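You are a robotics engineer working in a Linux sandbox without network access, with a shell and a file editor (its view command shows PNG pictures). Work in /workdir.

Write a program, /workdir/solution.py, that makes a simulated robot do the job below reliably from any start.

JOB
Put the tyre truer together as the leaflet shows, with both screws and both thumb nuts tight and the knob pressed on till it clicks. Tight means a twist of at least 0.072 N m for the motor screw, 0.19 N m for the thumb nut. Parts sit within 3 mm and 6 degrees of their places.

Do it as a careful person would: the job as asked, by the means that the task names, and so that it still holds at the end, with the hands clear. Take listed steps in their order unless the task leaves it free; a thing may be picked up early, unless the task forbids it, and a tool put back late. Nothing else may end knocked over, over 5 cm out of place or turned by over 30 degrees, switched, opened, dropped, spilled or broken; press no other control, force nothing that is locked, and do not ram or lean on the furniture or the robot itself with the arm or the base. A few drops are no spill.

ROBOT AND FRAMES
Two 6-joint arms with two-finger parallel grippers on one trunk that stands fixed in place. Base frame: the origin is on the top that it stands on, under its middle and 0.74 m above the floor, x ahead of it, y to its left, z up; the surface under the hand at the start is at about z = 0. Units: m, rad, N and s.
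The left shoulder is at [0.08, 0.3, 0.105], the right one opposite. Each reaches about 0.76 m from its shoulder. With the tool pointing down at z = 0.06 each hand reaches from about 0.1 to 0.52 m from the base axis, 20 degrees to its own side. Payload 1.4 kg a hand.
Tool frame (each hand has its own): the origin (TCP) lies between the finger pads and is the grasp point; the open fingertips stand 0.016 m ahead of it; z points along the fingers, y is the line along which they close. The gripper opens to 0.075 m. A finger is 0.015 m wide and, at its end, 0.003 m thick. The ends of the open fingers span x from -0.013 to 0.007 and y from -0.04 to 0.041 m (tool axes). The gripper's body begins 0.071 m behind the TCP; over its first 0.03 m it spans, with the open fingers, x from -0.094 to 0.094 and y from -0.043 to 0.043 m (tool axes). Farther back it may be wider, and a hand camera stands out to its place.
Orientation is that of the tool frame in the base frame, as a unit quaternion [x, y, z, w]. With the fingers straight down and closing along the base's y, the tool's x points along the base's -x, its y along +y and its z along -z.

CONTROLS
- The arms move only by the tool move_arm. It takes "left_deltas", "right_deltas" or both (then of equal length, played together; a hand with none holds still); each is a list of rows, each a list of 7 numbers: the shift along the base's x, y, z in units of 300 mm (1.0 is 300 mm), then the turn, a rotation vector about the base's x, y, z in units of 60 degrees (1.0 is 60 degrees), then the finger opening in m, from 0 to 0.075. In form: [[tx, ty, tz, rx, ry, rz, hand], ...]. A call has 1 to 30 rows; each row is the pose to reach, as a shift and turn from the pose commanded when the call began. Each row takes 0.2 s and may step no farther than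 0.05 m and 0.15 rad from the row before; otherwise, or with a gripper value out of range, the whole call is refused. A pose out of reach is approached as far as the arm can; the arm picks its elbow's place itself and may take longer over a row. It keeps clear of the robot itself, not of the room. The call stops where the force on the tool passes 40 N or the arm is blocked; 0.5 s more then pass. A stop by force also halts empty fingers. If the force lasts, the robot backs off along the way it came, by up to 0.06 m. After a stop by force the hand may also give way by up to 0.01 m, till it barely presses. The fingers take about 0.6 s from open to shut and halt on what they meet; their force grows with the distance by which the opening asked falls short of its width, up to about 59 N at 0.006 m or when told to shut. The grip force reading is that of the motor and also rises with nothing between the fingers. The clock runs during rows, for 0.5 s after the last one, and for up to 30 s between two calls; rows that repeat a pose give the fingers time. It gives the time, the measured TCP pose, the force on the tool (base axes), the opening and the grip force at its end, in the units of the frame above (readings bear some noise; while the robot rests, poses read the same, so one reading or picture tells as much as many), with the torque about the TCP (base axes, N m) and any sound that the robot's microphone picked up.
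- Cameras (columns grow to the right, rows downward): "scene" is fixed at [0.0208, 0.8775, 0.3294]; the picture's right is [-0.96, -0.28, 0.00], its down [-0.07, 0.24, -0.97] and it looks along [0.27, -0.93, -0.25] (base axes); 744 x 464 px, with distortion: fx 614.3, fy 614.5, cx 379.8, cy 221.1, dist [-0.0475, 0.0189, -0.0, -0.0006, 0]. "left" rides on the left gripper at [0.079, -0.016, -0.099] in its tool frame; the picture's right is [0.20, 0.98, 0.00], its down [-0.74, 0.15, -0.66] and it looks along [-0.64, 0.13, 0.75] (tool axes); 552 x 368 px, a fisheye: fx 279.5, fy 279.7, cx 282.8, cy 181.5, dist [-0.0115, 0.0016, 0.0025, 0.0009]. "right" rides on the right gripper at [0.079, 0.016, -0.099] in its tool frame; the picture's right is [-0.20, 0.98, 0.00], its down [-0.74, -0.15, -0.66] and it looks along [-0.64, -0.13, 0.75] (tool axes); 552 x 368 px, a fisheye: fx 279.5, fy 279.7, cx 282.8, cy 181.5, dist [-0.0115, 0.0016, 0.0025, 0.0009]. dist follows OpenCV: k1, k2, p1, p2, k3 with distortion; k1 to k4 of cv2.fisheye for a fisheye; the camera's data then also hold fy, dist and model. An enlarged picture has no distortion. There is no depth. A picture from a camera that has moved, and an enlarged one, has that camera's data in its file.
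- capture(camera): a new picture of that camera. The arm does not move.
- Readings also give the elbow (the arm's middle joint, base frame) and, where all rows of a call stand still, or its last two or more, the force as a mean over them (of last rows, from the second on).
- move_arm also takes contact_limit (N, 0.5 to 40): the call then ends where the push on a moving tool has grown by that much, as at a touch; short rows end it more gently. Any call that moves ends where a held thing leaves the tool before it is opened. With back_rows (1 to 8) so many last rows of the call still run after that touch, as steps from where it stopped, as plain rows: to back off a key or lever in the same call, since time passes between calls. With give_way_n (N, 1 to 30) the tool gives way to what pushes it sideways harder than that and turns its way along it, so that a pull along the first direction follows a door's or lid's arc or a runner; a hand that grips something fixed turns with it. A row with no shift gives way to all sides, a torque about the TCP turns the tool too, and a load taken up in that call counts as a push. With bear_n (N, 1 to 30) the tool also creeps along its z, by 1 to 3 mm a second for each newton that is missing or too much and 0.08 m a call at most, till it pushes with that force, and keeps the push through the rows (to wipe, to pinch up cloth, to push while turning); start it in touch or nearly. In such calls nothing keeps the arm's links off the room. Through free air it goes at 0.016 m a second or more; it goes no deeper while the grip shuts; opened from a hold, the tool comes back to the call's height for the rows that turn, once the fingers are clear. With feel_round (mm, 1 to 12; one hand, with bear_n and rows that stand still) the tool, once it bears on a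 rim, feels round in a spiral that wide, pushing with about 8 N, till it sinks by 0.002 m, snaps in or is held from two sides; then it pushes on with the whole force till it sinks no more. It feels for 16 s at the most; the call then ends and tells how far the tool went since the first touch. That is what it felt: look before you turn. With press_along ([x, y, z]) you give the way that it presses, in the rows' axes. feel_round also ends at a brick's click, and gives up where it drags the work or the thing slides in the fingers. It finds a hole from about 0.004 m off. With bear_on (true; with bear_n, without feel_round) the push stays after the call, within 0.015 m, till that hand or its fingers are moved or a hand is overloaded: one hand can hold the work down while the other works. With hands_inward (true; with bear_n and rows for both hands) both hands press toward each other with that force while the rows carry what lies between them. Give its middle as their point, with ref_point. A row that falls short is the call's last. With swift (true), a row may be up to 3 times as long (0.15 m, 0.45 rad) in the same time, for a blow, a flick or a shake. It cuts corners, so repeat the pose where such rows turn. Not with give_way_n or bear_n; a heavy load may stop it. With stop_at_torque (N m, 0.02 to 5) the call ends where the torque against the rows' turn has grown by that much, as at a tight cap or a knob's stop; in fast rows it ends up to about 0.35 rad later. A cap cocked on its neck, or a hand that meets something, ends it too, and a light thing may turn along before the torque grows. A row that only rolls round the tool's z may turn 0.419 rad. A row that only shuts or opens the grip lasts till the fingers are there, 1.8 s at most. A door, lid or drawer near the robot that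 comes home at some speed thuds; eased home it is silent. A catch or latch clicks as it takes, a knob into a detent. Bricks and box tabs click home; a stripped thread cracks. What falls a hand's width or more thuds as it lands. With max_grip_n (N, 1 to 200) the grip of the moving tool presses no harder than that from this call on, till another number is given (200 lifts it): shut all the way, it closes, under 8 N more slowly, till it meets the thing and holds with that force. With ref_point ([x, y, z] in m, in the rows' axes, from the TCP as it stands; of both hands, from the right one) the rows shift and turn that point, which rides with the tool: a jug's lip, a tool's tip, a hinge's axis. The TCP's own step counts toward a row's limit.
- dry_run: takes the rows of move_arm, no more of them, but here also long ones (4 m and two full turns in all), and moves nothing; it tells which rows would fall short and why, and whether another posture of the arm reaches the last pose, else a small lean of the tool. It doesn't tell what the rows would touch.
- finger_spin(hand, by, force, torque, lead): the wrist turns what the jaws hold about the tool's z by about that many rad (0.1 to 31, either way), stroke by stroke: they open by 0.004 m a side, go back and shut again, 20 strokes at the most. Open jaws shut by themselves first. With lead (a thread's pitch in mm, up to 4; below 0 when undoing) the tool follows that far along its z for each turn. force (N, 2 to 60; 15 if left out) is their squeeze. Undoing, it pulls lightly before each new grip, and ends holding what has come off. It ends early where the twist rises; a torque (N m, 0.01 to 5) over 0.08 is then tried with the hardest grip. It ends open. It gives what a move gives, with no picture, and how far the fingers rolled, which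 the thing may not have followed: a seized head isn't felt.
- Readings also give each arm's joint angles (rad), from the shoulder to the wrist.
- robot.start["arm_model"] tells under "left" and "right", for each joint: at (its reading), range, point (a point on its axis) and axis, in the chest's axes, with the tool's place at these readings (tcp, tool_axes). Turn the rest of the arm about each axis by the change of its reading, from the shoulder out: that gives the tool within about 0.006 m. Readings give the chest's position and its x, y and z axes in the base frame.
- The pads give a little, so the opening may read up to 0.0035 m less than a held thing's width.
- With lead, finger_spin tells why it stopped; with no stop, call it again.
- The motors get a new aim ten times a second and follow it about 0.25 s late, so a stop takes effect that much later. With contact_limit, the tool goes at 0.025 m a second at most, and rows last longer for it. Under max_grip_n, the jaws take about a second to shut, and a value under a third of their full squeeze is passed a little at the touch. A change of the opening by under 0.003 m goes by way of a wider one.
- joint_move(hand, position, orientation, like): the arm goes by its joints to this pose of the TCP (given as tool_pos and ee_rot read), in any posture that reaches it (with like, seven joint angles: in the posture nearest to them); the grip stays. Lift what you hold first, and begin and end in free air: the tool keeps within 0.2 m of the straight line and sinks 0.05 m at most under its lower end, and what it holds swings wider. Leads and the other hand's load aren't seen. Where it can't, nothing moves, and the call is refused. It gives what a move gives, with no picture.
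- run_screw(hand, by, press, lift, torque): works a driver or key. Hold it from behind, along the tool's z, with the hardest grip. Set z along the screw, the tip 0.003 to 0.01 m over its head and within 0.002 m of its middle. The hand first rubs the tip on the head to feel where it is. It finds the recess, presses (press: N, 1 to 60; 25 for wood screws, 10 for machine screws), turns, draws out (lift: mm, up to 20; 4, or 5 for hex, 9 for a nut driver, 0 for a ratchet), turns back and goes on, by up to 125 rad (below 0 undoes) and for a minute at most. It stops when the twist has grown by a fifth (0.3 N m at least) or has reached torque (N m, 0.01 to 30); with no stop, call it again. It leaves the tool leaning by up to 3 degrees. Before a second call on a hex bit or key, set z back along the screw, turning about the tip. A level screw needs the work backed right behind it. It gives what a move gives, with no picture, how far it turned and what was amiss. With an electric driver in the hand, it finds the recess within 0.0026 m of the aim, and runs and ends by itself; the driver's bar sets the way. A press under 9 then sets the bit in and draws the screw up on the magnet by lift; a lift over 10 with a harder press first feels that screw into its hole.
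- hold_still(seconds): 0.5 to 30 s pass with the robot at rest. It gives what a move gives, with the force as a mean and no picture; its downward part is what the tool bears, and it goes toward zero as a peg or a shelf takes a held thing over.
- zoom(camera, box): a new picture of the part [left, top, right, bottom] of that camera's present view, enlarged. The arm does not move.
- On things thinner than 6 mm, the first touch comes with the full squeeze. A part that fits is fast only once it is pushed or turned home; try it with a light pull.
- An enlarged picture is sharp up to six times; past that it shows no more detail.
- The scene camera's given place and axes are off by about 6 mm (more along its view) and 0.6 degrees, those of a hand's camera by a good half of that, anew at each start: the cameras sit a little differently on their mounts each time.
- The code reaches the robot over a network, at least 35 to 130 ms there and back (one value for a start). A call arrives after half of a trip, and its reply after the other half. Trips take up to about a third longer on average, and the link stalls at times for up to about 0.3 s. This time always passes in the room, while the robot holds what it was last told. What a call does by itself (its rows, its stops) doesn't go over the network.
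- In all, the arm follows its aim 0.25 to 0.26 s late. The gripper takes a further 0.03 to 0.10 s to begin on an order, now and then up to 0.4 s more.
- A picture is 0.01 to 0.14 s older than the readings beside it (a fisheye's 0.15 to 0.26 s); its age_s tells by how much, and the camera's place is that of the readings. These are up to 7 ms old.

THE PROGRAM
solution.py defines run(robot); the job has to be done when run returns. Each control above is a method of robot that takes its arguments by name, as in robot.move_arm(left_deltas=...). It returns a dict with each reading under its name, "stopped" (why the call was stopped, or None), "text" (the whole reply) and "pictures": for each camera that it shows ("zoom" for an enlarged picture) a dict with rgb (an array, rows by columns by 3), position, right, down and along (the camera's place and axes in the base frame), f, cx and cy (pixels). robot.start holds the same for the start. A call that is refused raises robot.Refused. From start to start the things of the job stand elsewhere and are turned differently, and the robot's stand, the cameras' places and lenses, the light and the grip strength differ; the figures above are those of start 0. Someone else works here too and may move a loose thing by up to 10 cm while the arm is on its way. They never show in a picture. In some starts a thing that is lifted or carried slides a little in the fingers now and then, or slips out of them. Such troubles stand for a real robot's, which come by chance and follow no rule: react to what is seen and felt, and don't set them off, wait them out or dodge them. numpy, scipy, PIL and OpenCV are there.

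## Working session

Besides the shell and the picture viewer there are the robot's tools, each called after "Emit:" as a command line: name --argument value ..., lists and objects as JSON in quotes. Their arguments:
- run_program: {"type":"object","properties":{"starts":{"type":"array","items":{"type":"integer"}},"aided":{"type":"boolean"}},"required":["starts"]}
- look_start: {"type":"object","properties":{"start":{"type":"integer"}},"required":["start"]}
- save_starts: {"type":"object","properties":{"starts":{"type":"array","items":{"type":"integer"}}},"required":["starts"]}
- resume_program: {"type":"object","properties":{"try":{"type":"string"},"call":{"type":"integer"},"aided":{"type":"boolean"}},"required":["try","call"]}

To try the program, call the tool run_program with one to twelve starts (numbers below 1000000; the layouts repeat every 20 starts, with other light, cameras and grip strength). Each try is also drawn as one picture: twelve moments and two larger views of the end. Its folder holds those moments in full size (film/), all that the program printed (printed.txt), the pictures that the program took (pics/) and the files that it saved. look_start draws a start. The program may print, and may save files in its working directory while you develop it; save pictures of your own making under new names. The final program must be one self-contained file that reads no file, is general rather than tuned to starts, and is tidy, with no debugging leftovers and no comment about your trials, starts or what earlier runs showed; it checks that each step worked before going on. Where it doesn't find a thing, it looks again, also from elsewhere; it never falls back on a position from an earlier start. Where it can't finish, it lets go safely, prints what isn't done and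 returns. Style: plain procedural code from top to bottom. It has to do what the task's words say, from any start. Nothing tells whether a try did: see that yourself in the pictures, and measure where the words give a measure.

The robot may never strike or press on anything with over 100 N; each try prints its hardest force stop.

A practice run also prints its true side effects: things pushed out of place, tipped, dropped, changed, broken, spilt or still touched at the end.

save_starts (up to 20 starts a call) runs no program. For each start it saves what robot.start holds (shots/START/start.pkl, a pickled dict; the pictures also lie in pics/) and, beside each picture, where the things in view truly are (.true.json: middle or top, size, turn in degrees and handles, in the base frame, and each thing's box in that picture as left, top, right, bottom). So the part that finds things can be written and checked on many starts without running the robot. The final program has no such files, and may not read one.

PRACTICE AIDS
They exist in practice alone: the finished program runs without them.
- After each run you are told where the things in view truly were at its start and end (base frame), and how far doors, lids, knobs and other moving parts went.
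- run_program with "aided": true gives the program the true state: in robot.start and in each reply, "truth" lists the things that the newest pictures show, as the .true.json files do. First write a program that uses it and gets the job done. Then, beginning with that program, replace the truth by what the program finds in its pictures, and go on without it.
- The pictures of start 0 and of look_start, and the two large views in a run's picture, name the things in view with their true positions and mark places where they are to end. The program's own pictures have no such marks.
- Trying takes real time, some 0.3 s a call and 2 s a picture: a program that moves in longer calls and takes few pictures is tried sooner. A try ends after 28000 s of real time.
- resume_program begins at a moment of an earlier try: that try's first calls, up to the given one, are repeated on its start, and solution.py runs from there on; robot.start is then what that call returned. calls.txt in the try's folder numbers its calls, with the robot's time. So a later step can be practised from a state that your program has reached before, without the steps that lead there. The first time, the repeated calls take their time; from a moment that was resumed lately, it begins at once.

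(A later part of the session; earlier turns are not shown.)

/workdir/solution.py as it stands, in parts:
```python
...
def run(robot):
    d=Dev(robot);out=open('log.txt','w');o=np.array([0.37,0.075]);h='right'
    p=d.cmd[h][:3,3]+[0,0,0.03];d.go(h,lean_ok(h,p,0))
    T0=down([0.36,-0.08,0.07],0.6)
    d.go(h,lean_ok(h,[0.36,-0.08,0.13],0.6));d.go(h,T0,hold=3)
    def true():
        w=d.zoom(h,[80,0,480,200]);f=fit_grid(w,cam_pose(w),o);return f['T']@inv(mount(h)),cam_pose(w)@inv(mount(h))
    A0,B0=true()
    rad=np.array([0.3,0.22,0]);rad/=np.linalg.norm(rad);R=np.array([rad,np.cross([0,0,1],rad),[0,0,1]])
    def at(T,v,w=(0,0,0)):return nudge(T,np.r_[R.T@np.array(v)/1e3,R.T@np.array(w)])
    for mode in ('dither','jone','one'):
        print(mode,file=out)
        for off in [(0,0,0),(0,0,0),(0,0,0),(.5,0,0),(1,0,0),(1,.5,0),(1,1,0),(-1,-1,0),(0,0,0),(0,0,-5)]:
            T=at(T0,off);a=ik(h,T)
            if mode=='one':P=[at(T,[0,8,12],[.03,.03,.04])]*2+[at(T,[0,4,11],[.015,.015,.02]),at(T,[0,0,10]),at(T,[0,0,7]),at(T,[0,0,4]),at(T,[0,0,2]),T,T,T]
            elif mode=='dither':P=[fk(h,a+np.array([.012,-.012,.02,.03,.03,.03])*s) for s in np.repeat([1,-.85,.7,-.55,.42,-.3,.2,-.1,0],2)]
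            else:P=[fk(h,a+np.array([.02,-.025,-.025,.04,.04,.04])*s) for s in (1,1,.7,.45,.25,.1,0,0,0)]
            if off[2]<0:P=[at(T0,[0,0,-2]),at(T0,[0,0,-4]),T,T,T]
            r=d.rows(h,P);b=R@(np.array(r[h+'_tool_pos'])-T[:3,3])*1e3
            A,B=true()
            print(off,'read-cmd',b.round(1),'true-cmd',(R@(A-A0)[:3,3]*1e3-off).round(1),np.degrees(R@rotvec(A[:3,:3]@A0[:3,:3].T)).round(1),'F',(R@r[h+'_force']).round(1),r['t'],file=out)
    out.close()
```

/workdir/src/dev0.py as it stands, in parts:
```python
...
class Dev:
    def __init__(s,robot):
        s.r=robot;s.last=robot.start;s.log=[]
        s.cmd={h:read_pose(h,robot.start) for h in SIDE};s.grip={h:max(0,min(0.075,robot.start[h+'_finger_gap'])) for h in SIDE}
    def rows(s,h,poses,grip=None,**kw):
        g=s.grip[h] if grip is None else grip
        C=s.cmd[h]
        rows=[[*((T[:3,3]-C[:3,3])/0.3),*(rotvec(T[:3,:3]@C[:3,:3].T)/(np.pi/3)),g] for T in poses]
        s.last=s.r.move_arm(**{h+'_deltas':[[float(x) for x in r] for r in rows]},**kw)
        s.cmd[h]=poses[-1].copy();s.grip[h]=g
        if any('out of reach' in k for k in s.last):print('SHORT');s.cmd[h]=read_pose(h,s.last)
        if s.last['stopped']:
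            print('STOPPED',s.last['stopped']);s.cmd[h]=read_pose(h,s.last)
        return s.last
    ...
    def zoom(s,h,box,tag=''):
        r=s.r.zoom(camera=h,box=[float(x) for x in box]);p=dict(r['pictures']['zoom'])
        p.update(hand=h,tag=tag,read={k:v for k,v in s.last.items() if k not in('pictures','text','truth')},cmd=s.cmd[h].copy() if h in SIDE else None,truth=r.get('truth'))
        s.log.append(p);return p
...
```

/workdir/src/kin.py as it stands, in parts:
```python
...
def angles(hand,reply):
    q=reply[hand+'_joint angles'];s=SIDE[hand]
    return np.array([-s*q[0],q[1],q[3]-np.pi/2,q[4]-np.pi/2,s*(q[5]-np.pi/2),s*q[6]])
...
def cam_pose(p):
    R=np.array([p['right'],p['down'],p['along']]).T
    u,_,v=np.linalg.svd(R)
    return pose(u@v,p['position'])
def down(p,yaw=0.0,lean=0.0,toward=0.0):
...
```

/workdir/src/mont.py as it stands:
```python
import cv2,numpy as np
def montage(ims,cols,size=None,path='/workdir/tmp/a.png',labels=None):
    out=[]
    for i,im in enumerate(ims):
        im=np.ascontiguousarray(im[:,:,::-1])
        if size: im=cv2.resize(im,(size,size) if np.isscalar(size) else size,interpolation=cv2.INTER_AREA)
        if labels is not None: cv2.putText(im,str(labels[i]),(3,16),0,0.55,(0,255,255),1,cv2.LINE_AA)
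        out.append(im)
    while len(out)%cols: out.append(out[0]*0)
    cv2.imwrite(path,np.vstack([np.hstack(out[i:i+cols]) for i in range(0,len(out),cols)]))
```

View /workdir/tmp/a.png

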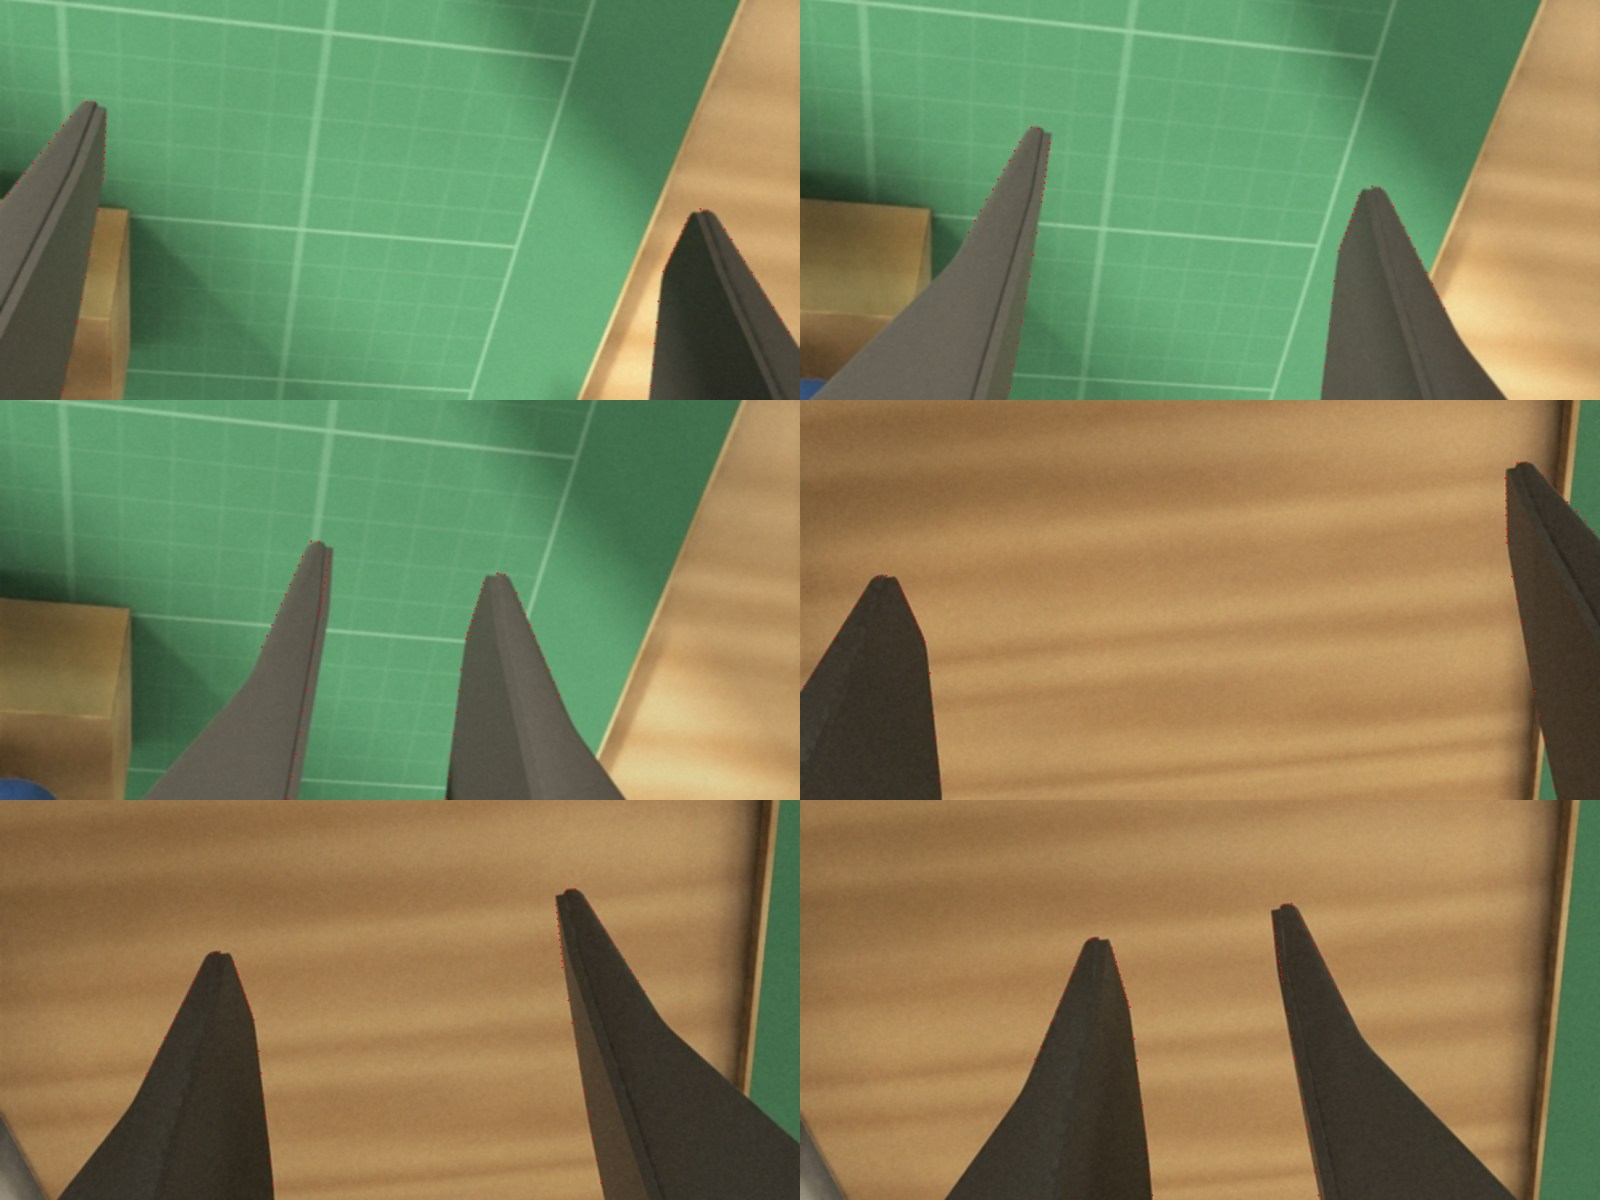

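```bash
mkdir -p /workdir/mod /workdir/exp; cd /workdir; cat > mod/a_geom.py <<'E'
import cv2
import numpy as np
from scipy.spatial import ConvexHull
from scipy.spatial.transform import Rotation

# ---------------------------------------------------------------- poses and arm kinematics

SIDE = {'left': 1.0, 'right': -1.0}
JOINT_LOW = np.array([-2.5, -1.53, -1.15, -3.107, -1.53, -2.059])
JOINT_HIGH = np.array([2.5, 2.05, 1.479, -0.035, 1.53, 2.059])
FLIP = np.diag([-1.0, 1.0, -1.0])
UP = np.array([0.0, 0.0, 1.0])
MM = 0.001
MAT_Z = 0.006


def rx(a):
    c, s = np.cos(a), np.sin(a)
    return np.array([[1, 0, 0], [0, c, -s], [0, s, c]])


def ry(a):
    c, s = np.cos(a), np.sin(a)
    return np.array([[c, 0, s], [0, 1, 0], [-s, 0, c]])


def rz(a):
    c, s = np.cos(a), np.sin(a)
    return np.array([[c, -s, 0], [s, c, 0], [0, 0, 1]])


def turn(v):
    return cv2.Rodrigues(np.array(v, float))[0]


def rotvec(R):
    return Rotation.from_matrix(R).as_rotvec()


def pose(R=np.eye(3), p=(0, 0, 0)):
    T = np.eye(4)
    T[:3, :3], T[:3, 3] = R, p
    return T


def inv(T):
    return pose(T[:3, :3].T, -T[:3, :3].T @ T[:3, 3])


def apply(T, P):
    return np.asarray(P) @ T[:3, :3].T + T[:3, 3]


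def shifted(T, v):
    return pose(T[:3, :3], T[:3, 3] + v)


def nudge(T, d):
    """T shifted by d[:3] and turned by d[3:] about its own origin, in the outer axes."""
    return pose(turn(d[3:]) @ T[:3, :3], T[:3, 3] + d[:3])


def offset(A, B):
    """The nudge that takes B to A."""
    return np.r_[A[:3, 3] - B[:3, 3], rotvec(A[:3, :3] @ B[:3, :3].T)]


def swung(T, centre, v):
    """T turned by the rotation vector v about a point."""
    R = turn(v)
    return pose(R, centre - R @ centre) @ T


def heading(T):
    return np.arctan2(T[1, 0], T[0, 0])


def tilt(T):
    return np.arccos(np.clip(T[2, 2], -1, 1))


def norm(v):
    return np.linalg.norm(v, axis=-1)


def shoulder(hand):
    return np.array([0.06, 0.3 * SIDE[hand], 0.105])


def chain(hand, a):
    """Tool pose, joint points and joint axes at the joint angles a."""
    R0, p0 = rz(a[0]), shoulder(hand)
    R1, p1 = R0 @ ry(a[1]), p0 + R0[:, 0] * 0.02
    R2, p2 = R1 @ ry(a[2]), p1 + R1[:, 2] * 0.264
    R3, p3 = R2 @ ry(a[3]), p2 + R2 @ [0.245, 0, 0.06]
    R5, p4 = R3 @ rx(a[4]) @ rz(a[5]), p3 - R3[:, 2] * 0.074
    T = pose(R5 @ FLIP, p4 + R5 @ [-0.044, 0, -0.1665])
    return T, np.array([p0, p1, p2, p3, p4, p4]), np.array([R0[:, 2], R0[:, 1], R0[:, 1], R0[:, 1], R3[:, 0], R5[:, 2]])


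def fk(hand, a):
    return chain(hand, a)[0]


def ik(hand, T):
    """Joint angles for a tool pose, or None beyond the arm's length."""
    R5 = T[:3, :3] @ FLIP
    w = T[:3, 3] - R5 @ [-0.044, 0, -0.1665] - shoulder(hand)
    a0 = np.arctan2(w[1], w[0])
    M = rz(-a0) @ R5
    pitch = np.arctan2(M[0, 2], M[2, 2])
    r, z = np.hypot(w[0], w[1]) - 0.02 + 0.074 * np.sin(pitch), w[2] + 0.074 * np.cos(pitch)
    upper, fore = 0.264, np.hypot(0.245, 0.06)
    c = (r * r + z * z - upper ** 2 - fore ** 2) / (2 * upper * fore)
    if abs(c) > 1:
        return None
    a1 = np.arctan2(r, z) - np.arctan2(fore * np.sqrt(1 - c * c), upper + fore * c)
    a2 = np.arccos(c) - np.arctan2(0.245, 0.06)
    return np.array([a0, a1, a2, pitch - a1 - a2, -np.arcsin(np.clip(M[1, 2], -1, 1)), np.arctan2(M[1, 0], M[1, 1])])


def hand_pose(p, yaw=0.0, lean=0.0, toward=0.0):
    """Fingers down at p, then tipped by lean so that they point along the bearing toward."""
    return pose(rz(toward) @ ry(-lean) @ rz(yaw - toward) @ FLIP, p)


def bearing(hand, p):
    d = p[:2] - shoulder(hand)[:2]
    return np.arctan2(d[1], d[0])
E
cat > mod/b_see.py <<'E'


# ---------------------------------------------------------------- pictures and the mat's grid

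GRID = 0.05


def project(pic, P):
    """Pixels of points given in the camera's axes."""
    return P[..., :2] / np.maximum(P[..., 2:], MM) * pic['f'] + [pic['cx'], pic['cy']]


def sample(img, uv):
    m = uv.reshape(uv.shape[0], -1, 2).astype(np.float32)
    return cv2.remap(img, m[..., 0], m[..., 1], cv2.INTER_LINEAR).reshape(uv.shape[:-1] + img.shape[2:])


def inside(pic, uv, margin=3):
    return ((uv > margin) & (uv < np.array(pic['rgb'].shape[1::-1]) - 1 - margin)).all(-1)


def mat_mask(pic):
    f = cv2.GaussianBlur(pic['rgb'].astype(np.float32), (0, 0), 1.0) + 8
    green = np.minimum(np.log(f[..., 1] / f[..., 0]) - 0.12, np.log(f[..., 1] / f[..., 2]))
    return ((green > 0.03) & (f[..., 1] > 38)).astype(np.uint8)


def top_view(pic, img, T, corner, size, res, z=MAT_Z):
    """The picture as seen from above on the plane at z; rows run along x, columns along y."""
    K = np.array([[pic['f'], 0, pic['cx']], [0, pic['f'], pic['cy']], [0, 0, 1]])
    H = K @ (inv(T) @ np.array([[0, res, corner[0]], [res, 0, corner[1]], [0, 0, z], [0, 0, 1]]))[:3]
    out = cv2.warpPerspective(img, H, (size[1], size[0]), flags=cv2.INTER_LINEAR | cv2.WARP_INVERSE_MAP)
    out[H[2, 0] * np.arange(size[1]) + H[2, 1] * np.arange(size[0])[:, None] + H[2, 2] < 0.01] = 0
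    return out


def grid_points(pic, T):
    """Points on the mat's heavy lines: rays in camera axes, the axis across each line, strength."""
    n, corner = 520, T[:2, 3] - 0.26
    light = top_view(pic, np.log(pic['rgb'][..., :2].astype(np.float32).mean(2) + 10), T, corner, (n, n), MM)
    clear = cv2.erode(top_view(pic, mat_mask(pic), T, corner, (n, n), MM), np.ones((9, 9), np.uint8), borderValue=0) > 0
    rays, axes, power = [], [], []
    for axis, (img, ok) in enumerate([(light, clear), (light.T.copy(), clear.T)]):
        s = cv2.GaussianBlur(img, (9, 7), sigmaX=3, sigmaY=0.7)
        ridge = np.minimum(s - np.roll(s, 3, 0), s - np.roll(s, -3, 0))
        before, after = np.roll(s, 1, 0), np.roll(s, -1, 0)
        peak = ok & (s > before) & (s >= after) & (ridge > 0.012) & (np.arange(n) % 3 == 0)
        i, j = np.nonzero(peak & (ridge >= cv2.dilate(ridge * ok, np.ones((27, 1), np.uint8))))
        fine = i + 0.5 * (before - after)[i, j] / (before + after - 2 * s)[i, j]
        xy = np.c_[fine, j] if axis == 0 else np.c_[j, fine]
        rays.append(apply(inv(T), np.c_[xy * MM + corner, np.full(len(i), MAT_Z)]))
        axes.append(np.full(len(i), axis))
        power.append(np.minimum(ridge[i, j], 0.08))
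    return np.vstack(rays), np.concatenate(axes), np.concatenate(power)


def fit_grid(pic, T, origin):
    """Camera pose near T that puts the heavy lines on the grid through origin, and its information matrix."""
    prior, total = np.diag(np.repeat([0.012 ** -2, 0.06 ** -2], 3)), np.zeros(6)
    coarse = [(8, 0.12), (8, 0.14), (6, 0.17), (5, 0.2), (4, 0.3), (3, 0.3), (2, 0.3), (1, 0.3)]
    fine = [(2, 0.3), (1, 0.3), (0.7, 0.3), (0.5, 0.3), (0.5, 0.3)]
    for stages in (coarse, fine):
        rays, axis, power = grid_points(pic, T)
        if len(rays) < 60:
            return None
        k = np.arange(len(axis))
        for tolerance, radius in stages:
            v = rays @ T[:3, :3].T
            v *= ((MAT_Z - T[2, 3]) / v[:, 2])[:, None]
            flat = norm(v[:, :2])
            w = power / 0.05 * np.exp(-(flat / max(radius, np.percentile(flat, 30))) ** 4)
            across = (v + T[:3, 3])[k, axis] - origin[axis]
            if not total.any():
                wave = w * np.exp(2j * np.pi * across / GRID)
                phase = np.array([np.angle(wave[axis == a].sum()) for a in (0, 1)]) / (2 * np.pi) * GRID
                T, across = shifted(T, np.r_[-phase, 0]), across - phase[axis]
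            error = (across + GRID / 2) % GRID - GRID / 2
            n = np.eye(3)[axis]
            n[:, 2] = -v[k, axis] / v[:, 2]
            J = np.c_[n, np.cross(v, n)]
            sigma = 0.006 * norm(v) * norm(n) * (1 + tolerance / 2)
            w = w / (1 + (error / (tolerance * MM)) ** 2) ** 2 / sigma ** 2
            H = J.T @ (J * w[:, None])
            step = -np.linalg.solve(H + prior, J.T @ (w * error) + prior @ total)
            T, total = nudge(T, step), total + step
    good = np.abs(error) < MM
    if min((good & (axis == a)).sum() for a in (0, 1)) < 40 or power[good].sum() < 0.6 * power.sum():
        return None
    return T, H


# ---------------------------------------------------------------- solids and their outlines (sizes in mm)

def box(x0, x1, y0, y1, z0, z1, look=''):
    return dict(kind='box', lo=np.array([x0, y0, z0]) * MM, hi=np.array([x1, y1, z1]) * MM, look=look)


def rod(axis, at, a0, a1, r0, r1=None, look=''):
    """A cylinder or cone along one of the axes."""
    return dict(kind='rod', axis=axis, c=np.insert(np.array(at, float), axis, 0) * MM, a=(a0 * MM, a1 * MM),
                r=(r0 * MM, (r0 if r1 is None else r1) * MM), look=look)


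def hole(at, z, r):
    return dict(kind='hole', c=np.array([*at, z]) * MM, r=r * MM, look='')


def line(a, b):
    return dict(kind='line', a=np.array(a) * MM, b=np.array(b) * MM, look='')


def hull(corners):
    """A convex solid that only hides what lies behind it."""
    return dict(kind='hull', planes=np.unique(ConvexHull(np.array(corners) * MM).equations.round(6), axis=0), look='')


def spaced(length, gap, least=1):
    n = max(least, int(length / gap + 0.4137))
    return (np.arange(n)[:, None] + 0.5) / n


def outline(solid, eye, gap):
    """Points and tangents of those edges of a solid that face the eye."""
    E, points, tangents = np.eye(3), [np.zeros((0, 3))], [np.zeros((0, 3))]

    def segment(a, b):
        u = spaced(norm(b - a), gap)
        points.append(a + u * (b - a))
        tangents.append(np.tile((b - a) / norm(b - a), (len(u), 1)))

    def circle(centre, axis, r, facing):
        t = 2 * np.pi * spaced(2 * np.pi * r, gap, 16)
        n = np.cos(t) * E[(axis + 1) % 3] + np.sin(t) * E[(axis + 2) % 3]
        n = n[facing(centre + r * n, n)]
        points.append(centre + r * n)
        tangents.append(np.cross(E[axis], n))

    if solid['kind'] == 'line':
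        segment(solid['a'], solid['b'])
    elif solid['kind'] == 'hole' and eye[2] > solid['c'][2]:
        circle(solid['c'], 2, solid['r'], lambda p, n: np.ones(len(p), bool))
    elif solid['kind'] == 'box':
        ends, front = np.array([solid['lo'], solid['hi']]), np.array([eye < solid['lo'], eye > solid['hi']])
        for k in range(3):
            i, j = (k + 1) % 3, (k + 2) % 3
            for si, sj in ((0, 0), (0, 1), (1, 0), (1, 1)):
                if front[si, i] or front[sj, j]:
                    corner = ends[si, i] * E[i] + ends[sj, j] * E[j]
                    segment(corner + ends[0, k] * E[k], corner + ends[1, k] * E[k])
    elif solid['kind'] == 'rod':
        k, (a0, a1), (r0, r1) = solid['axis'], solid['a'], solid['r']
        slope, foot, head = (r0 - r1) / (a1 - a0), solid['c'] + a0 * E[k], solid['c'] + a1 * E[k]
        for centre, r, cap in ((foot, r0, eye[k] < a0), (head, r1, eye[k] > a1)):
            circle(centre, k, r, lambda p, n: cap | (((eye - p) * (n + slope * E[k])).sum(1) > 0))
        v, i, j = eye - foot, (k + 1) % 3, (k + 2) % 3
        c = (r0 - slope * v[k]) / max(np.hypot(v[i], v[j]), 1e-6)
        for t in np.arctan2(v[j], v[i]) + np.arccos(c) * np.array([-1, 1]) if abs(c) < 0.95 else ():
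            n = np.cos(t) * E[i] + np.sin(t) * E[j]
            segment(foot + r0 * n, head + r1 * n)
    return np.vstack(points), np.vstack(tangents)


def entry(solid, eye, D, grow=0.0):
    """Where the rays eye + t D first enter a solid; inf for those that miss it."""
    with np.errstate(divide='ignore', invalid='ignore'):
        if solid['kind'] == 'box':
            a, b = (solid['lo'] - grow - eye) / D, (solid['hi'] + grow - eye) / D
            t0, t1 = np.minimum(a, b).max(1), np.maximum(a, b).min(1)
        elif solid['kind'] == 'rod':
            k = solid['axis']
            o, d = np.delete(eye - solid['c'], k), np.delete(D, k, 1)
            A, B = (d * d).sum(1), d @ o
            root = np.sqrt(B * B - A * (o @ o - (min(solid['r']) + grow) ** 2))
            a, b = (solid['a'][0] - grow - eye[k]) / D[:, k], (solid['a'][1] + grow - eye[k]) / D[:, k]
            t0, t1 = np.maximum((-B - root) / A, np.minimum(a, b)), np.minimum((-B + root) / A, np.maximum(a, b))
        elif solid['kind'] == 'hull':
            rate = D @ solid['planes'][:, :3].T
            t = (grow - solid['planes'] @ np.r_[eye, 1]) / rate
            t0, t1 = np.where(rate < 0, t, -np.inf).max(1), np.where(rate > 0, t, np.inf).min(1)
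        else:
            return np.full(len(D), np.inf)
        return np.where((t0 < t1) & (t0 > 0), t0, np.inf)


def hidden(model, O, eye, P, grow):
    """Which of the points P the model at the pose O hides from the eye."""
    eye, P = apply(inv(O), eye), apply(inv(O), P)
    out = np.zeros(len(P), bool)
    for solid in model:
        out |= entry(solid, eye, P - eye, grow) < 1
    return out


def seen_edges(pic, model, O, others, gap):
    """Points and tangents, in the model's axes, of the edges that the picture shows."""
    eye = pic['T'][:3, 3]
    parts = [outline(s, apply(inv(O), eye), gap) for s in model if s['look'] != 'vague']
    P, tangent = np.vstack([q[0] for q in parts]), np.vstack([q[1] for q in parts])
    ok = inside(pic, project(pic, apply(inv(pic['T']) @ O, P)), 6)
    P, tangent = P[ok], tangent[ok]
    ok = ~hidden(model, O, eye, apply(O, P), -0.2 * MM)
    for other, at in [*others, *pic.get('fingers', ())]:
        ok &= ~hidden(other, at, eye, apply(O, P), 0.4 * MM)
    return P[ok], tangent[ok]


def image_normals(pic, P, tangent):
    uv = project(pic, P)
    t = project(pic, P + 1e-4 * tangent) - uv
    return uv, np.stack([-t[..., 1], t[..., 0]], -1) / (norm(t)[..., None] + 1e-12)


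def tone(pic):
    if 'tone' not in pic:
        pic['tone'] = cv2.GaussianBlur(np.sqrt(pic['rgb'].astype(np.float32) / 255), (0, 0), 0.7)
    return pic['tone']


def find_edges(pic, uv, normal, reach):
    """Offset along its normal, in pixels, and strength of the likeliest edge near each point."""
    s = np.arange(-reach - 1.5, reach + 1.75, 0.5)
    along = np.c_[-normal[:, 1], normal[:, 0]]
    spots = (uv[:, None, None] + s[:, None, None] * normal[:, None, None]
             + np.array([-2.0, 0, 2.0])[:, None] * along[:, None, None])
    profile = sample(tone(pic), spots).mean(2)
    step, s = norm(profile[:, 4:] - profile[:, :-4]), s[2:-2]
    peak = np.zeros_like(step, bool)
    peak[:, 1:-1] = (step[:, 1:-1] > step[:, :-2]) & (step[:, 1:-1] >= step[:, 2:])
    score = np.where(peak, np.sqrt(step) * np.exp(-0.5 * (s / (0.7 * reach)) ** 2), 0)
    j, k = np.clip(score.argmax(1), 1, len(s) - 2), np.arange(len(uv))
    a, b, c = step[k, j - 1], step[k, j], step[k, j + 1]
    return s[j] + 0.25 * np.clip((a - c) / np.minimum(a + c - 2 * b, -1e-6), -2, 2), np.where(score.max(1) > 0, b, 0)


def fit_edges(pics, model, O, spread, reaches=(2, 1.4, 1, 0.7, 0.5, 0.4), others=(), gap=MM, anchor=None):
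    """Pose of a model near O from its edges, and the share of them that the pictures bear out.

    spread: how far (m, rad; outer axes) the pose may be from the anchor. reaches: search widths in mm.
    """
    anchor = O if anchor is None else anchor
    prior, share = np.diag(np.maximum(spread, 1e-7) ** -2.0), 0.0
    for stage, reach in enumerate(reaches):
        if stage % 3 == 0:
            edges = [seen_edges(pic, model, O, others, gap) for pic in pics]
        H, g, found = prior.copy(), -prior @ offset(O, anchor), []
        for pic, (P, tangent) in zip(pics, edges):
            if len(P) < 4:
                continue
            M = inv(pic['T']) @ O
            Q = apply(M, P)
            uv, normal = image_normals(pic, Q, tangent @ M[:3, :3].T)
            scale = pic['f'] / np.median(Q[:, 2])
            width = max(reach * MM * scale, 2.0)
            error, strength = find_edges(pic, uv, normal, width)
            push = np.c_[normal, -(normal * Q[:, :2]).sum(1) / Q[:, 2]] * (pic['f'] / Q[:, 2:]) @ pic['T'][:3, :3].T
            J = np.c_[push, np.cross(P @ O[:3, :3].T, push)]
            w = np.clip((strength - 0.02) / 0.1, 0, 1) / (1 + (error / (0.35 * width)) ** 2) ** 2
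            w /= 1 + (0.25 * MM * scale) ** 2
            H, g = H + J.T @ (J * w[:, None]), g + J.T @ (w * error)
            found.append((strength > 0.03) & (np.abs(error) < max(0.25 * MM * scale, 1.0)))
        if not found:
            return O, 0.0
        O, share = nudge(O, np.linalg.solve(H, g)), np.concatenate(found).mean()
    return O, share


def search_edges(pics, model, poses, others=(), gap=MM, blur=0.4):
    """Of many poses close together, the one whose outline lies best on the pictures' edges."""
    stack, score = np.array(poses), np.zeros(len(poses))
    middle = poses[np.argmin(norm(stack[:, :3, 3] - stack[:, :3, 3].mean(0)))]
    for pic in pics:
        P, tangent = seen_edges(pic, model, middle, others, gap)
        if len(P) < 4:
            continue
        M = inv(pic['T']) @ middle
        normal = image_normals(pic, apply(M, P), tangent @ M[:3, :3].T)[1]
        width = max(blur * MM * pic['f'] / np.median(apply(M, P)[:, 2]), 1.0)
        img = cv2.GaussianBlur(tone(pic), (0, 0), 0.6 * width)
        M = inv(pic['T']) @ stack
        uv = project(pic, P @ M[:, :3, :3].transpose(0, 2, 1) + M[:, None, :3, 3])
        contrast = norm(sample(img, uv + width * normal) - sample(img, uv - width * normal))
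        score += (np.sqrt(np.minimum(contrast, 0.3)) * inside(pic, uv, width + 1)).sum(1)
    return poses[int(score.argmax())]
E
cat > mod/c_arm.py <<'E'


# ---------------------------------------------------------------- the arms and where they truly are

OPEN = 0.075
TRAVEL_Z = 0.135
# Errors of one arm: joint offsets, joint sag per N m, shift and turn of its foot, shift and turn of its tool.
ARM_SPREAD = np.r_[[0.03] * 6, 0.004, 0.008, 0.02, 0.02, [0.003] * 3, [0.004] * 3, [0.002] * 3, [0.008] * 3]
MAT_SPREAD = np.array([0.015, 0.015, 0.03])
FIX_NOISE = np.diag(np.repeat([0.6 * MM, 0.002], 3) ** 2)
TIP_LINES = [((5.25, -0.05, 15.5), (-5.67, -0.2, 14.85)), ((-5.67, -0.2, 14.85), (-27.1, 0.35, -9)),
             ((6, 2.92, 14), (6, 7.09, -9)), ((5.25, 1.35, 16.5), (5.25, 2.55, 16.4))]
FINGER = [(16.5, -6, 5.5, 2.6), (-9, -27, 8, 7.1), (-50, -80, 9, 24)]

link, arms, mat = {}, {}, {}


class Trouble(Exception):
    """A step that cannot be done as things stand."""


def connect(robot):
    link.update(robot=robot, reply=robot.start)
    mat.update(origin=None, errors=np.zeros(2 * len(ARM_SPREAD) + 3), fixes=[],
               doubt=np.diag(np.r_[ARM_SPREAD, ARM_SPREAD, MAT_SPREAD] ** 2))
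    for hand in SIDE:
        pic = robot.start['pictures'][hand]
        u, _, v = np.linalg.svd(np.array([pic['right'], pic['down'], pic['along']]).T)
        arms[hand] = dict(aim=read_pose(hand), jaws=OPEN, lens=(pic['f'], pic['cx'], pic['cy']), trim=np.zeros(6),
                          mount=inv(read_pose(hand)) @ pose(u @ v, pic['position']), fixed_at=np.zeros(6))


def reading(hand, name):
    return np.array(link['reply'][hand + '_' + name])


def read_pose(hand):
    return pose(Rotation.from_quat(reading(hand, 'ee_rot')).as_matrix(), reading(hand, 'tool_pos'))


def gravity_load(hand, a):
    """Torques that the arm's weight puts on the four joints that sag."""
    T, at, axis = chain(hand, a)
    masses = [(1.5, (at[1] + at[2]) / 2), (1.0, (at[2] + at[3]) / 2), (0.4, at[3]), (1.0, 0.6 * at[4] + 0.4 * T[:3, 3])]
    return np.array([sum(9.8 * m * (axis[j, 1] * (p - at[j])[0] - axis[j, 0] * (p - at[j])[1]) for m, p in masses[j - 1:])
                     for j in (1, 2, 3, 4)])


def arm_errors(hand):
    """One arm's share of the estimated errors: its joints', the pose of its foot and that of its tool."""
    e, m = mat['errors'][(hand == 'right') * len(ARM_SPREAD):], mat['errors'][-3:]
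    foot = pose(rz(m[2]), [m[0], m[1], 0]) @ shifted(swung(np.eye(4), shoulder(hand), e[13:16]), e[10:13])
    return e[:6], e[6:10], foot, nudge(np.eye(4), e[16:22])


def true_pose(hand, a, load):
    """Where the tool is at the read angles a, and how that pose depends on the errors."""
    bias, sag, foot, tool = arm_errors(hand)
    T, at, axis = chain(hand, a + bias + np.r_[0, sag * load, 0])
    T, at, axis = foot @ T @ tool, apply(foot, at), axis @ foot[:3, :3].T
    joints = np.vstack([np.cross(axis, T[:3, 3] - at).T, axis.T])
    whole = np.eye(6)
    whole[:3, 3:] = np.cross(np.eye(3), T[:3, 3] - shoulder(hand)).T
    J, first = np.zeros((6, len(mat['errors']))), (hand == 'right') * len(ARM_SPREAD)
    J[:, first:first + len(ARM_SPREAD)] = np.c_[joints, joints[:, 1:5] * load, whole, np.kron(np.eye(2), T[:3, :3])]
    J[:, -3:] = np.c_[np.eye(6)[:, :2], np.r_[np.cross(UP, T[:3, 3]), UP]]
    return T, J


def angles_for(hand, T):
    """Read joint angles at which the tool truly has the pose T, or None."""
    bias, sag, foot, tool = arm_errors(hand)
    a = ik(hand, inv(foot) @ T @ inv(tool))
    return None if a is None else a - bias - np.r_[0, sag * gravity_load(hand, a - bias), 0]


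def reachable(hand, T, margin=0.04):
    a = angles_for(hand, T)
    return a is not None and (a > JOINT_LOW + margin).all() and (a < JOINT_HIGH - margin).all()


def read_angles(hand):
    q, s = reading(hand, 'joint angles'), SIDE[hand]
    a = ik(hand, read_pose(hand))
    return np.array([-s * q[0], q[1], q[3] - np.pi / 2, q[4] - np.pi / 2, s * (q[5] - np.pi / 2), s * q[6]]) if a is None else a


def tool_pose(hand):
    """Best estimate of the tool's true pose; near the last fix, that fix decides."""
    a, arm = read_angles(hand), arms[hand]
    near = np.exp(-(norm(a - arm['fixed_at']) / 0.4) ** 2)
    return nudge(true_pose(hand, a, gravity_load(hand, a))[0], near * arm['trim'])


def learn(hand, T, H):
    """Take in a measured tool pose, whose place is known only to whole cells of the grid."""
    a = read_angles(hand)
    load, noise = gravity_load(hand, a), np.linalg.inv(H) + FIX_NOISE
    expected, J = true_pose(hand, a, load)
    weight = np.linalg.inv(J @ mat['doubt'] @ J.T + noise)
    options = [shifted(T, GRID * np.array([i, j, 0])) for i in (-1, 0, 1) for j in (-1, 0, 1)]
    misfit = [offset(option, expected) @ weight @ offset(option, expected) for option in options]
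    if min(misfit) > 300:
        return False
    T = options[int(np.argmin(misfit))]
    if all(h != hand or norm(b - a) > 0.08 for h, b, *_ in mat['fixes']):
        mat['fixes'].append((hand, a, load, T, np.linalg.inv(noise)))
        prior = np.diag(np.r_[ARM_SPREAD, ARM_SPREAD, MAT_SPREAD] ** -2)
        for _ in range(2 if len(mat['fixes']) < 30 else 1):
            A, g = prior.copy(), -prior @ mat['errors']
            for h, b, b_load, measured, W in mat['fixes']:
                expected, J = true_pose(h, b, b_load)
                A, g = A + J.T @ W @ J, g + J.T @ W @ offset(measured, expected)
            mat.update(errors=mat['errors'] + np.linalg.solve(A, g), doubt=np.linalg.inv(A))
    residue = offset(T, true_pose(hand, a, load)[0])
    arms[hand].update(trim=np.linalg.solve(H + np.linalg.inv(4 * FIX_NOISE), H @ residue), fixed_at=a)
    return True


def finger_solids(gap):
    return [hull([(x, s * (y + gap / MM / 2), z) for z, x0, x1, thick in FINGER[i:i + 2] for x in (x0, x1) for y in (0, thick)])
            for s in (-1, 1) for i in (0, 1)]


def place_picture(pic, hand):
    T = tool_pose(hand)
    pic.update(T=T @ arms[hand]['mount'], tool=T, fingers=[(finger_solids(max(reading(hand, 'finger_gap'), 0)), T)])
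    return pic


def zoom(hand, centre, half):
    """An enlarged picture; centre and half width are slopes from the camera's axis."""
    f, cx, cy = arms[hand]['lens']
    rim = np.array(centre) + half * np.array([[-1, 0], [1, 0], [0, -1], [0, 1]])
    r = np.maximum(norm(rim), 1e-6)[:, None]
    px = rim / r * np.arctan(r) * f + [cx, cy]
    size = link['robot'].start['pictures'][hand]['rgb'].shape[1::-1]
    low, high = np.clip(px.min(0), 0, np.array(size) - 40), np.clip(px.max(0), 40, size)
    reply = link['robot'].zoom(camera=hand, box=[float(v) for v in (*low, *high)])
    return place_picture(dict(reply['pictures']['zoom']), hand)


def look_at(hand, p, radius):
    c = apply(inv(tool_pose(hand) @ arms[hand]['mount']), p)
    return zoom(hand, c[:2] / c[2], max(radius / c[2], 0.165))


def fix(hand):
    """A wide picture, with the camera's pose measured on the mat's grid where enough of that shows."""
    pic = zoom(hand, (0, -0.05), 0.8)
    found = fit_grid(pic, pic['T'], np.zeros(2) if mat['origin'] is None else mat['origin'])
    pic['fixed'] = False
    if found:
        T, H = found
        if mat['origin'] is None:
            mat['origin'] = pic['T'][:2, 3] - T[:2, 3]
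            T = shifted(T, np.r_[mat['origin'], 0])
        tool, lever = T @ inv(arms[hand]['mount']), np.eye(6)
        lever[:3, 3:] = np.cross(np.eye(3), T[:3, 3] - tool[:3, 3]).T
        pic['fixed'] = learn(hand, tool, lever.T @ H @ lever + np.eye(6))
    return place_picture(pic, hand)


def fingertip_offset(hand):
    """How far the open fingertips are, in the hand's own picture, from where its mount puts them."""
    mount = arms[hand]['mount']
    tip = apply(inv(mount), [0, 0, 0.008])
    pic = dict(zoom(hand, tip[:2] / tip[2], 0.42), T=mount, fingers=())
    model = [line(*[(x, s * (y + OPEN / MM / 2), z) for x, y, z in ends]) for s in (-1, 1) for ends in TIP_LINES]
    steps = np.arange(-7, 7.1, 0.7) * MM
    tries = [pose(p=mount[:3, :3] @ [x, y, z]) for x in steps for y in steps for z in steps[::2]]
    O = search_edges([pic], model, tries)
    O, share = fit_edges([pic], model, O, [0.005] * 3 + [0] * 3, (0.8, 0.6, 0.4, 0.3), gap=0.5 * MM)
    return O[:3, 3], share


def record(hand, reply):
    """Keep a reply; after a call that was cut short, the command rests where the hand is."""
    link['reply'] = reply
    cut = bool(reply['stopped']) or any('out of reach' in key for key in reply)
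    if cut:
        arms[hand]['aim'] = read_pose(hand)
    return not cut


def play(hand, aims, jaws=None, **options):
    """Run through commanded poses, one a row; False if that was cut short."""
    arm = arms[hand]
    arm['jaws'] = arm['jaws'] if jaws is None else float(np.clip(jaws, 0, OPEN))
    for first in range(0, len(aims), 30):
        part = aims[first:first + 30]
        rows = [[*map(float, offset(T, arm['aim']) / np.repeat([0.3, np.pi / 3], 3)), arm['jaws']] for T in part]
        arm['aim'] = part[-1]
        if not record(hand, link['robot'].move_arm(**{hand + '_deltas': rows}, **options)):
            return False
    return True


def between(A, B, step=0.03, angle=0.11):
    """Poses after A, up to B, along a straight line."""
    d = offset(B, A)
    n = int(max(norm(d[:3]) / step, norm(d[3:]) / angle)) + 1
    return [nudge(A, d * i / n) for i in range(1, n + 1)]


def aims_for(hand, poses, start=None):
    """Commands that take the tool through true poses, given that the present command holds it at start."""
    ideal = [angles_for(hand, T) for T in [tool_pose(hand) if start is None else start, *poses]]
    if any(a is None for a in ideal):
        raise Trouble('a pose is out of reach')
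    lag = offset(arms[hand]['aim'], fk(hand, ideal[0]))
    return [nudge(fk(hand, a), lag) for a in ideal[1:]]


def move(hand, *stops, step=0.03, rest=1, **options):
    """Take the tool in straight lines through true poses."""
    path = [tool_pose(hand)]
    for T in stops:
        path += between(path[-1], T, step)
    aims = aims_for(hand, path[1:])
    return play(hand, aims + aims[-1:] * rest, **options)


def set_jaws(hand, jaws, rows=3, **options):
    play(hand, [arms[hand]['aim']] * rows, jaws, **options)
    return float(reading(hand, 'finger_gap'))


def leaning(hand, p, yaw, least=0.0):
    """The most upright reachable pose at p."""
    for lean in np.arange(least, 1.1, 0.04):
        T = hand_pose(p, yaw, lean, bearing(hand, p))
        if reachable(hand, T, 0.07):
            return T
    return None
E
cat > build.py <<'E'
import sys,glob
parts=sorted(glob.glob('/workdir/mod/*.py'))
src=''.join(open(p).read() for p in parts)
open('/workdir/lib.py','w').write(src)
for e in sys.argv[1:]: src+='\n\n'+open(e).read()
open('/workdir/solution.py','w').write(src)
E
python build.py; python - <<'E'
import sys;sys.path.insert(0,'/workdir')
from lib import *
import pickle,time
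np.set_printoptions(precision=4,suppress=True,linewidth=200)
class R:pass
out={'left':[],'right':[]}
for s in range(20):
    r=R();r.start=pickle.load(open(f'/workdir/shots/{s}/start.pkl','rb'));connect(r)
    for h in SIDE:
        p=r.start['pictures'][h]
        if s==0:print({k:v for k,v in p.items() if k!='rgb'},arms[h]['mount'])
        def fake(hand,c,half):
            f=276/half;K=np.array([[p['f'],0,p['cx']],[0,p['fy'],p['cy']],[0,0,1]]);N=np.array([[f,0,275.5-c[0]*f],[0,f,275.5-c[1]*f],[0,0,1]])
            m=cv2.fisheye.initUndistortRectifyMap(K,np.array(p['dist'],float),np.eye(3),N,(552,552),cv2.CV_32FC1)
            return dict(rgb=cv2.remap(p['rgb'],*m,cv2.INTER_CUBIC),f=f,cx=N[0,2],cy=N[1,2])
        import lib;lib.zoom=fake
        t=time.time();d,sh=fingertip_offset(h);print(s,h,(d*1e3).round(1),round(sh,2),round(time.time()-t,2));out[h].append(d*1e3)
for h in out:print(h,np.mean(out[h],0),np.median(out[h],0),np.std(out[h],0))
E
```

```text
{'position': array([0.3181, 0.2804, 0.2204]), 'right': array([-0.2059,  0.9785,  0.0014]), 'down': array([0.7516, 0.1571, 0.6407]), 'along': array([ 0.6267,  0.133 , -0.7678]), 'f': 279.5, 'cx': 282.8, 'cy': 181.5, 'fy': 279.7, 'dist': array([-0.0115,  0.0016,  0.0025,  0.0009]), 'model': 'fisheye', 'age_s': 0.25} [[ 0.2039 -0.7376 -0.6437  0.0786]
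 [ 0.979   0.1544  0.1332 -0.0165]
 [ 0.0011 -0.6574  0.7536 -0.0992]
 [ 0.      0.      0.      1.    ]]
0 left [-1.7  1.1 -0.6] 0.74 0.13
{'position': array([ 0.3199, -0.2796,  0.2242]), 'right': array([ 0.2047,  0.9788, -0.0037]), 'down': array([ 0.7548, -0.1554,  0.6372]), 'along': array([ 0.6232, -0.1332, -0.7707]), 'f': 279.5, 'cx': 282.8, 'cy': 181.5, 'fy': 279.7, 'dist': array([-0.0115,  0.0016,  0.0025,  0.0009]), 'model': 'fisheye', 'age_s': 0.2} [[-0.2008 -0.7386 -0.6435  0.0793]
 [ 0.9796 -0.1511 -0.1322  0.0172]
 [ 0.0004 -0.657   0.7539 -0.1   ]
 [ 0.      0.      0.      1.    ]]
0 right [ 4.   2.5 -2.1] 0.93 0.1
1 left [-0.4  2.   0.1] 0.79 0.1
1 right [ 2.6 -3.2  3.3] 0.81 0.1
2 left [-0.2 -6.4 -1.1] 0.81 0.1
2 right [-0.7 -1.6 -1.3] 0.89 0.09
3 left [ 7.   0.1 -6.1] 0.92 0.09
3 right [-1.2 -3.   3.7] 0.47 0.09
4 left [-2.  -3.2  0.3] 0.87 0.11
4 right [ 3.4  3.9 -2.4] 0.85 0.09
5 left [-3.   1.7  1.4] 0.9 0.09
5 right [ 0.5 -1.1 -1.9] 0.94 0.08
6 left [-1.7  3.2  5.3] 0.83 0.08
6 right [0.2 0.7 1.4] 0.79 0.08
7 left [-2.3 -2.5  1.9] 0.86 0.08
7 right [ 3.2 -0.1 -2.1] 0.88 0.08
8 left [-0.8 -2.2  0.4] 0.93 0.08
8 right [-2.7  0.7 -4.8] 0.9 0.09
9 left [-6.   1.8  3.3] 0.74 0.09
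9 right [-0.8 -0.9  0.5] 0.94 0.09
10 left [ 3.1 -7.2 -3.9] 0.89 0.08
10 right [ 0.4 -0.9 -3.3] 0.84 0.08
11 left [ 3.6  0.5 -4.7] 0.84 0.08
11 right [ 1.1 -4.8 -8.6] 0.78 0.08
12 left [2.6 4.7 2.2] 0.87 0.08
12 right [-3.9  2.   3.1] 0.85 0.08
13 left [ 1.7 -2.5 -2.1] 0.89 0.09
13 right [-4.8 -0.7 -4.3] 0.93 0.11
14 left [ 2.7  1.8 -5.1] 0.87 0.09
14 right [ 3.3  1.7 -4. ] 0.87 0.09
15 left [ 5.1 -4.2 -4.8] 0.93 0.09
15 right [ 0.1 -1.5  1.3] 0.86 0.09
16 left [-1.6  0.2 -1.4] 0.82 0.09
16 right [-1.6 -2.2 -1.9] 0.73 0.09
17 left [-3.3  0.  -0.5] 0.83 0.1
17 right [-3.1  0.3  2.3] 0.93 0.09
18 left [ 0.8 -1.4  4.1] 0.85 0.09
18 right [ 1.9  1.2 -1.7] 0.92 0.09
19 left [ 3.4  0.4 -4.1] 0.93 0.09
19 right [-0.4 -0.9 -0.2] 0.67 0.09
left [ 0.3458 -0.6007 -0.7648] [-0.2841  0.1558 -0.5463] [3.1523 3.0022 3.1959]
right [ 0.0825 -0.4025 -1.1561] [ 0.1782 -0.801  -1.798 ] [2.4548 2.0483 3.0483]
```

```bash
cd /workdir; cat > tmp/t.py <<'E'
import sys;sys.path.insert(0,'src')
from dimfit import *
K=pickle.load(open('data/close0.pkl','rb'));L=pickle.load(open('data/close11.pkl','rb'))
from collections import Counter
print(Counter(p['tag'] for p in K),Counter(p['tag'] for p in L))
ims=[p for p in L if p['tag']=='knob0'][:3]+[p for p in K if p['tag']=='screw0'][:4:3]+[p for p in K if p['tag']=='nut0'][:4:3]+[L[i] for i in(34,37,42,35,38)]
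montage([p['rgb'] for p in ims],4,size=420)
E
python tmp/t.py; ls runs/*/pics | head -30
```

```text
Counter({'wide': 29, 'fing': 8, 'tip': 8, 'screw0': 8, 'nut0': 8, 'block0': 8, 'side': 5}) Counter({'wide': 58, 'bed0': 14, 'bed1': 14, 'bed2': 14, 'bed3': 14, 'bed4': 14, 'motor0': 7, 'knob0': 7, 'nut0': 7, 'screw0': 7, 'spindle0': 7, 'clamp0': 7, 'block0': 2})
runs/002_start1/pics:
000_left.json
000_left.png
000_right.json
000_right.png
000_scene.json
000_scene.png

runs/003_start6/pics:
000_left.json
000_left.png
000_right.json
000_right.png
000_scene.json
000_scene.png
001_zoom.json
001_zoom.png
002_zoom.json
002_zoom.png
003_zoom.json
003_zoom.png
004_zoom.json
004_zoom.png
005_zoom.json
005_zoom.png
006_zoom.json
006_zoom.png
007_zoom.json
007_zoom.png
008_zoom.json
```

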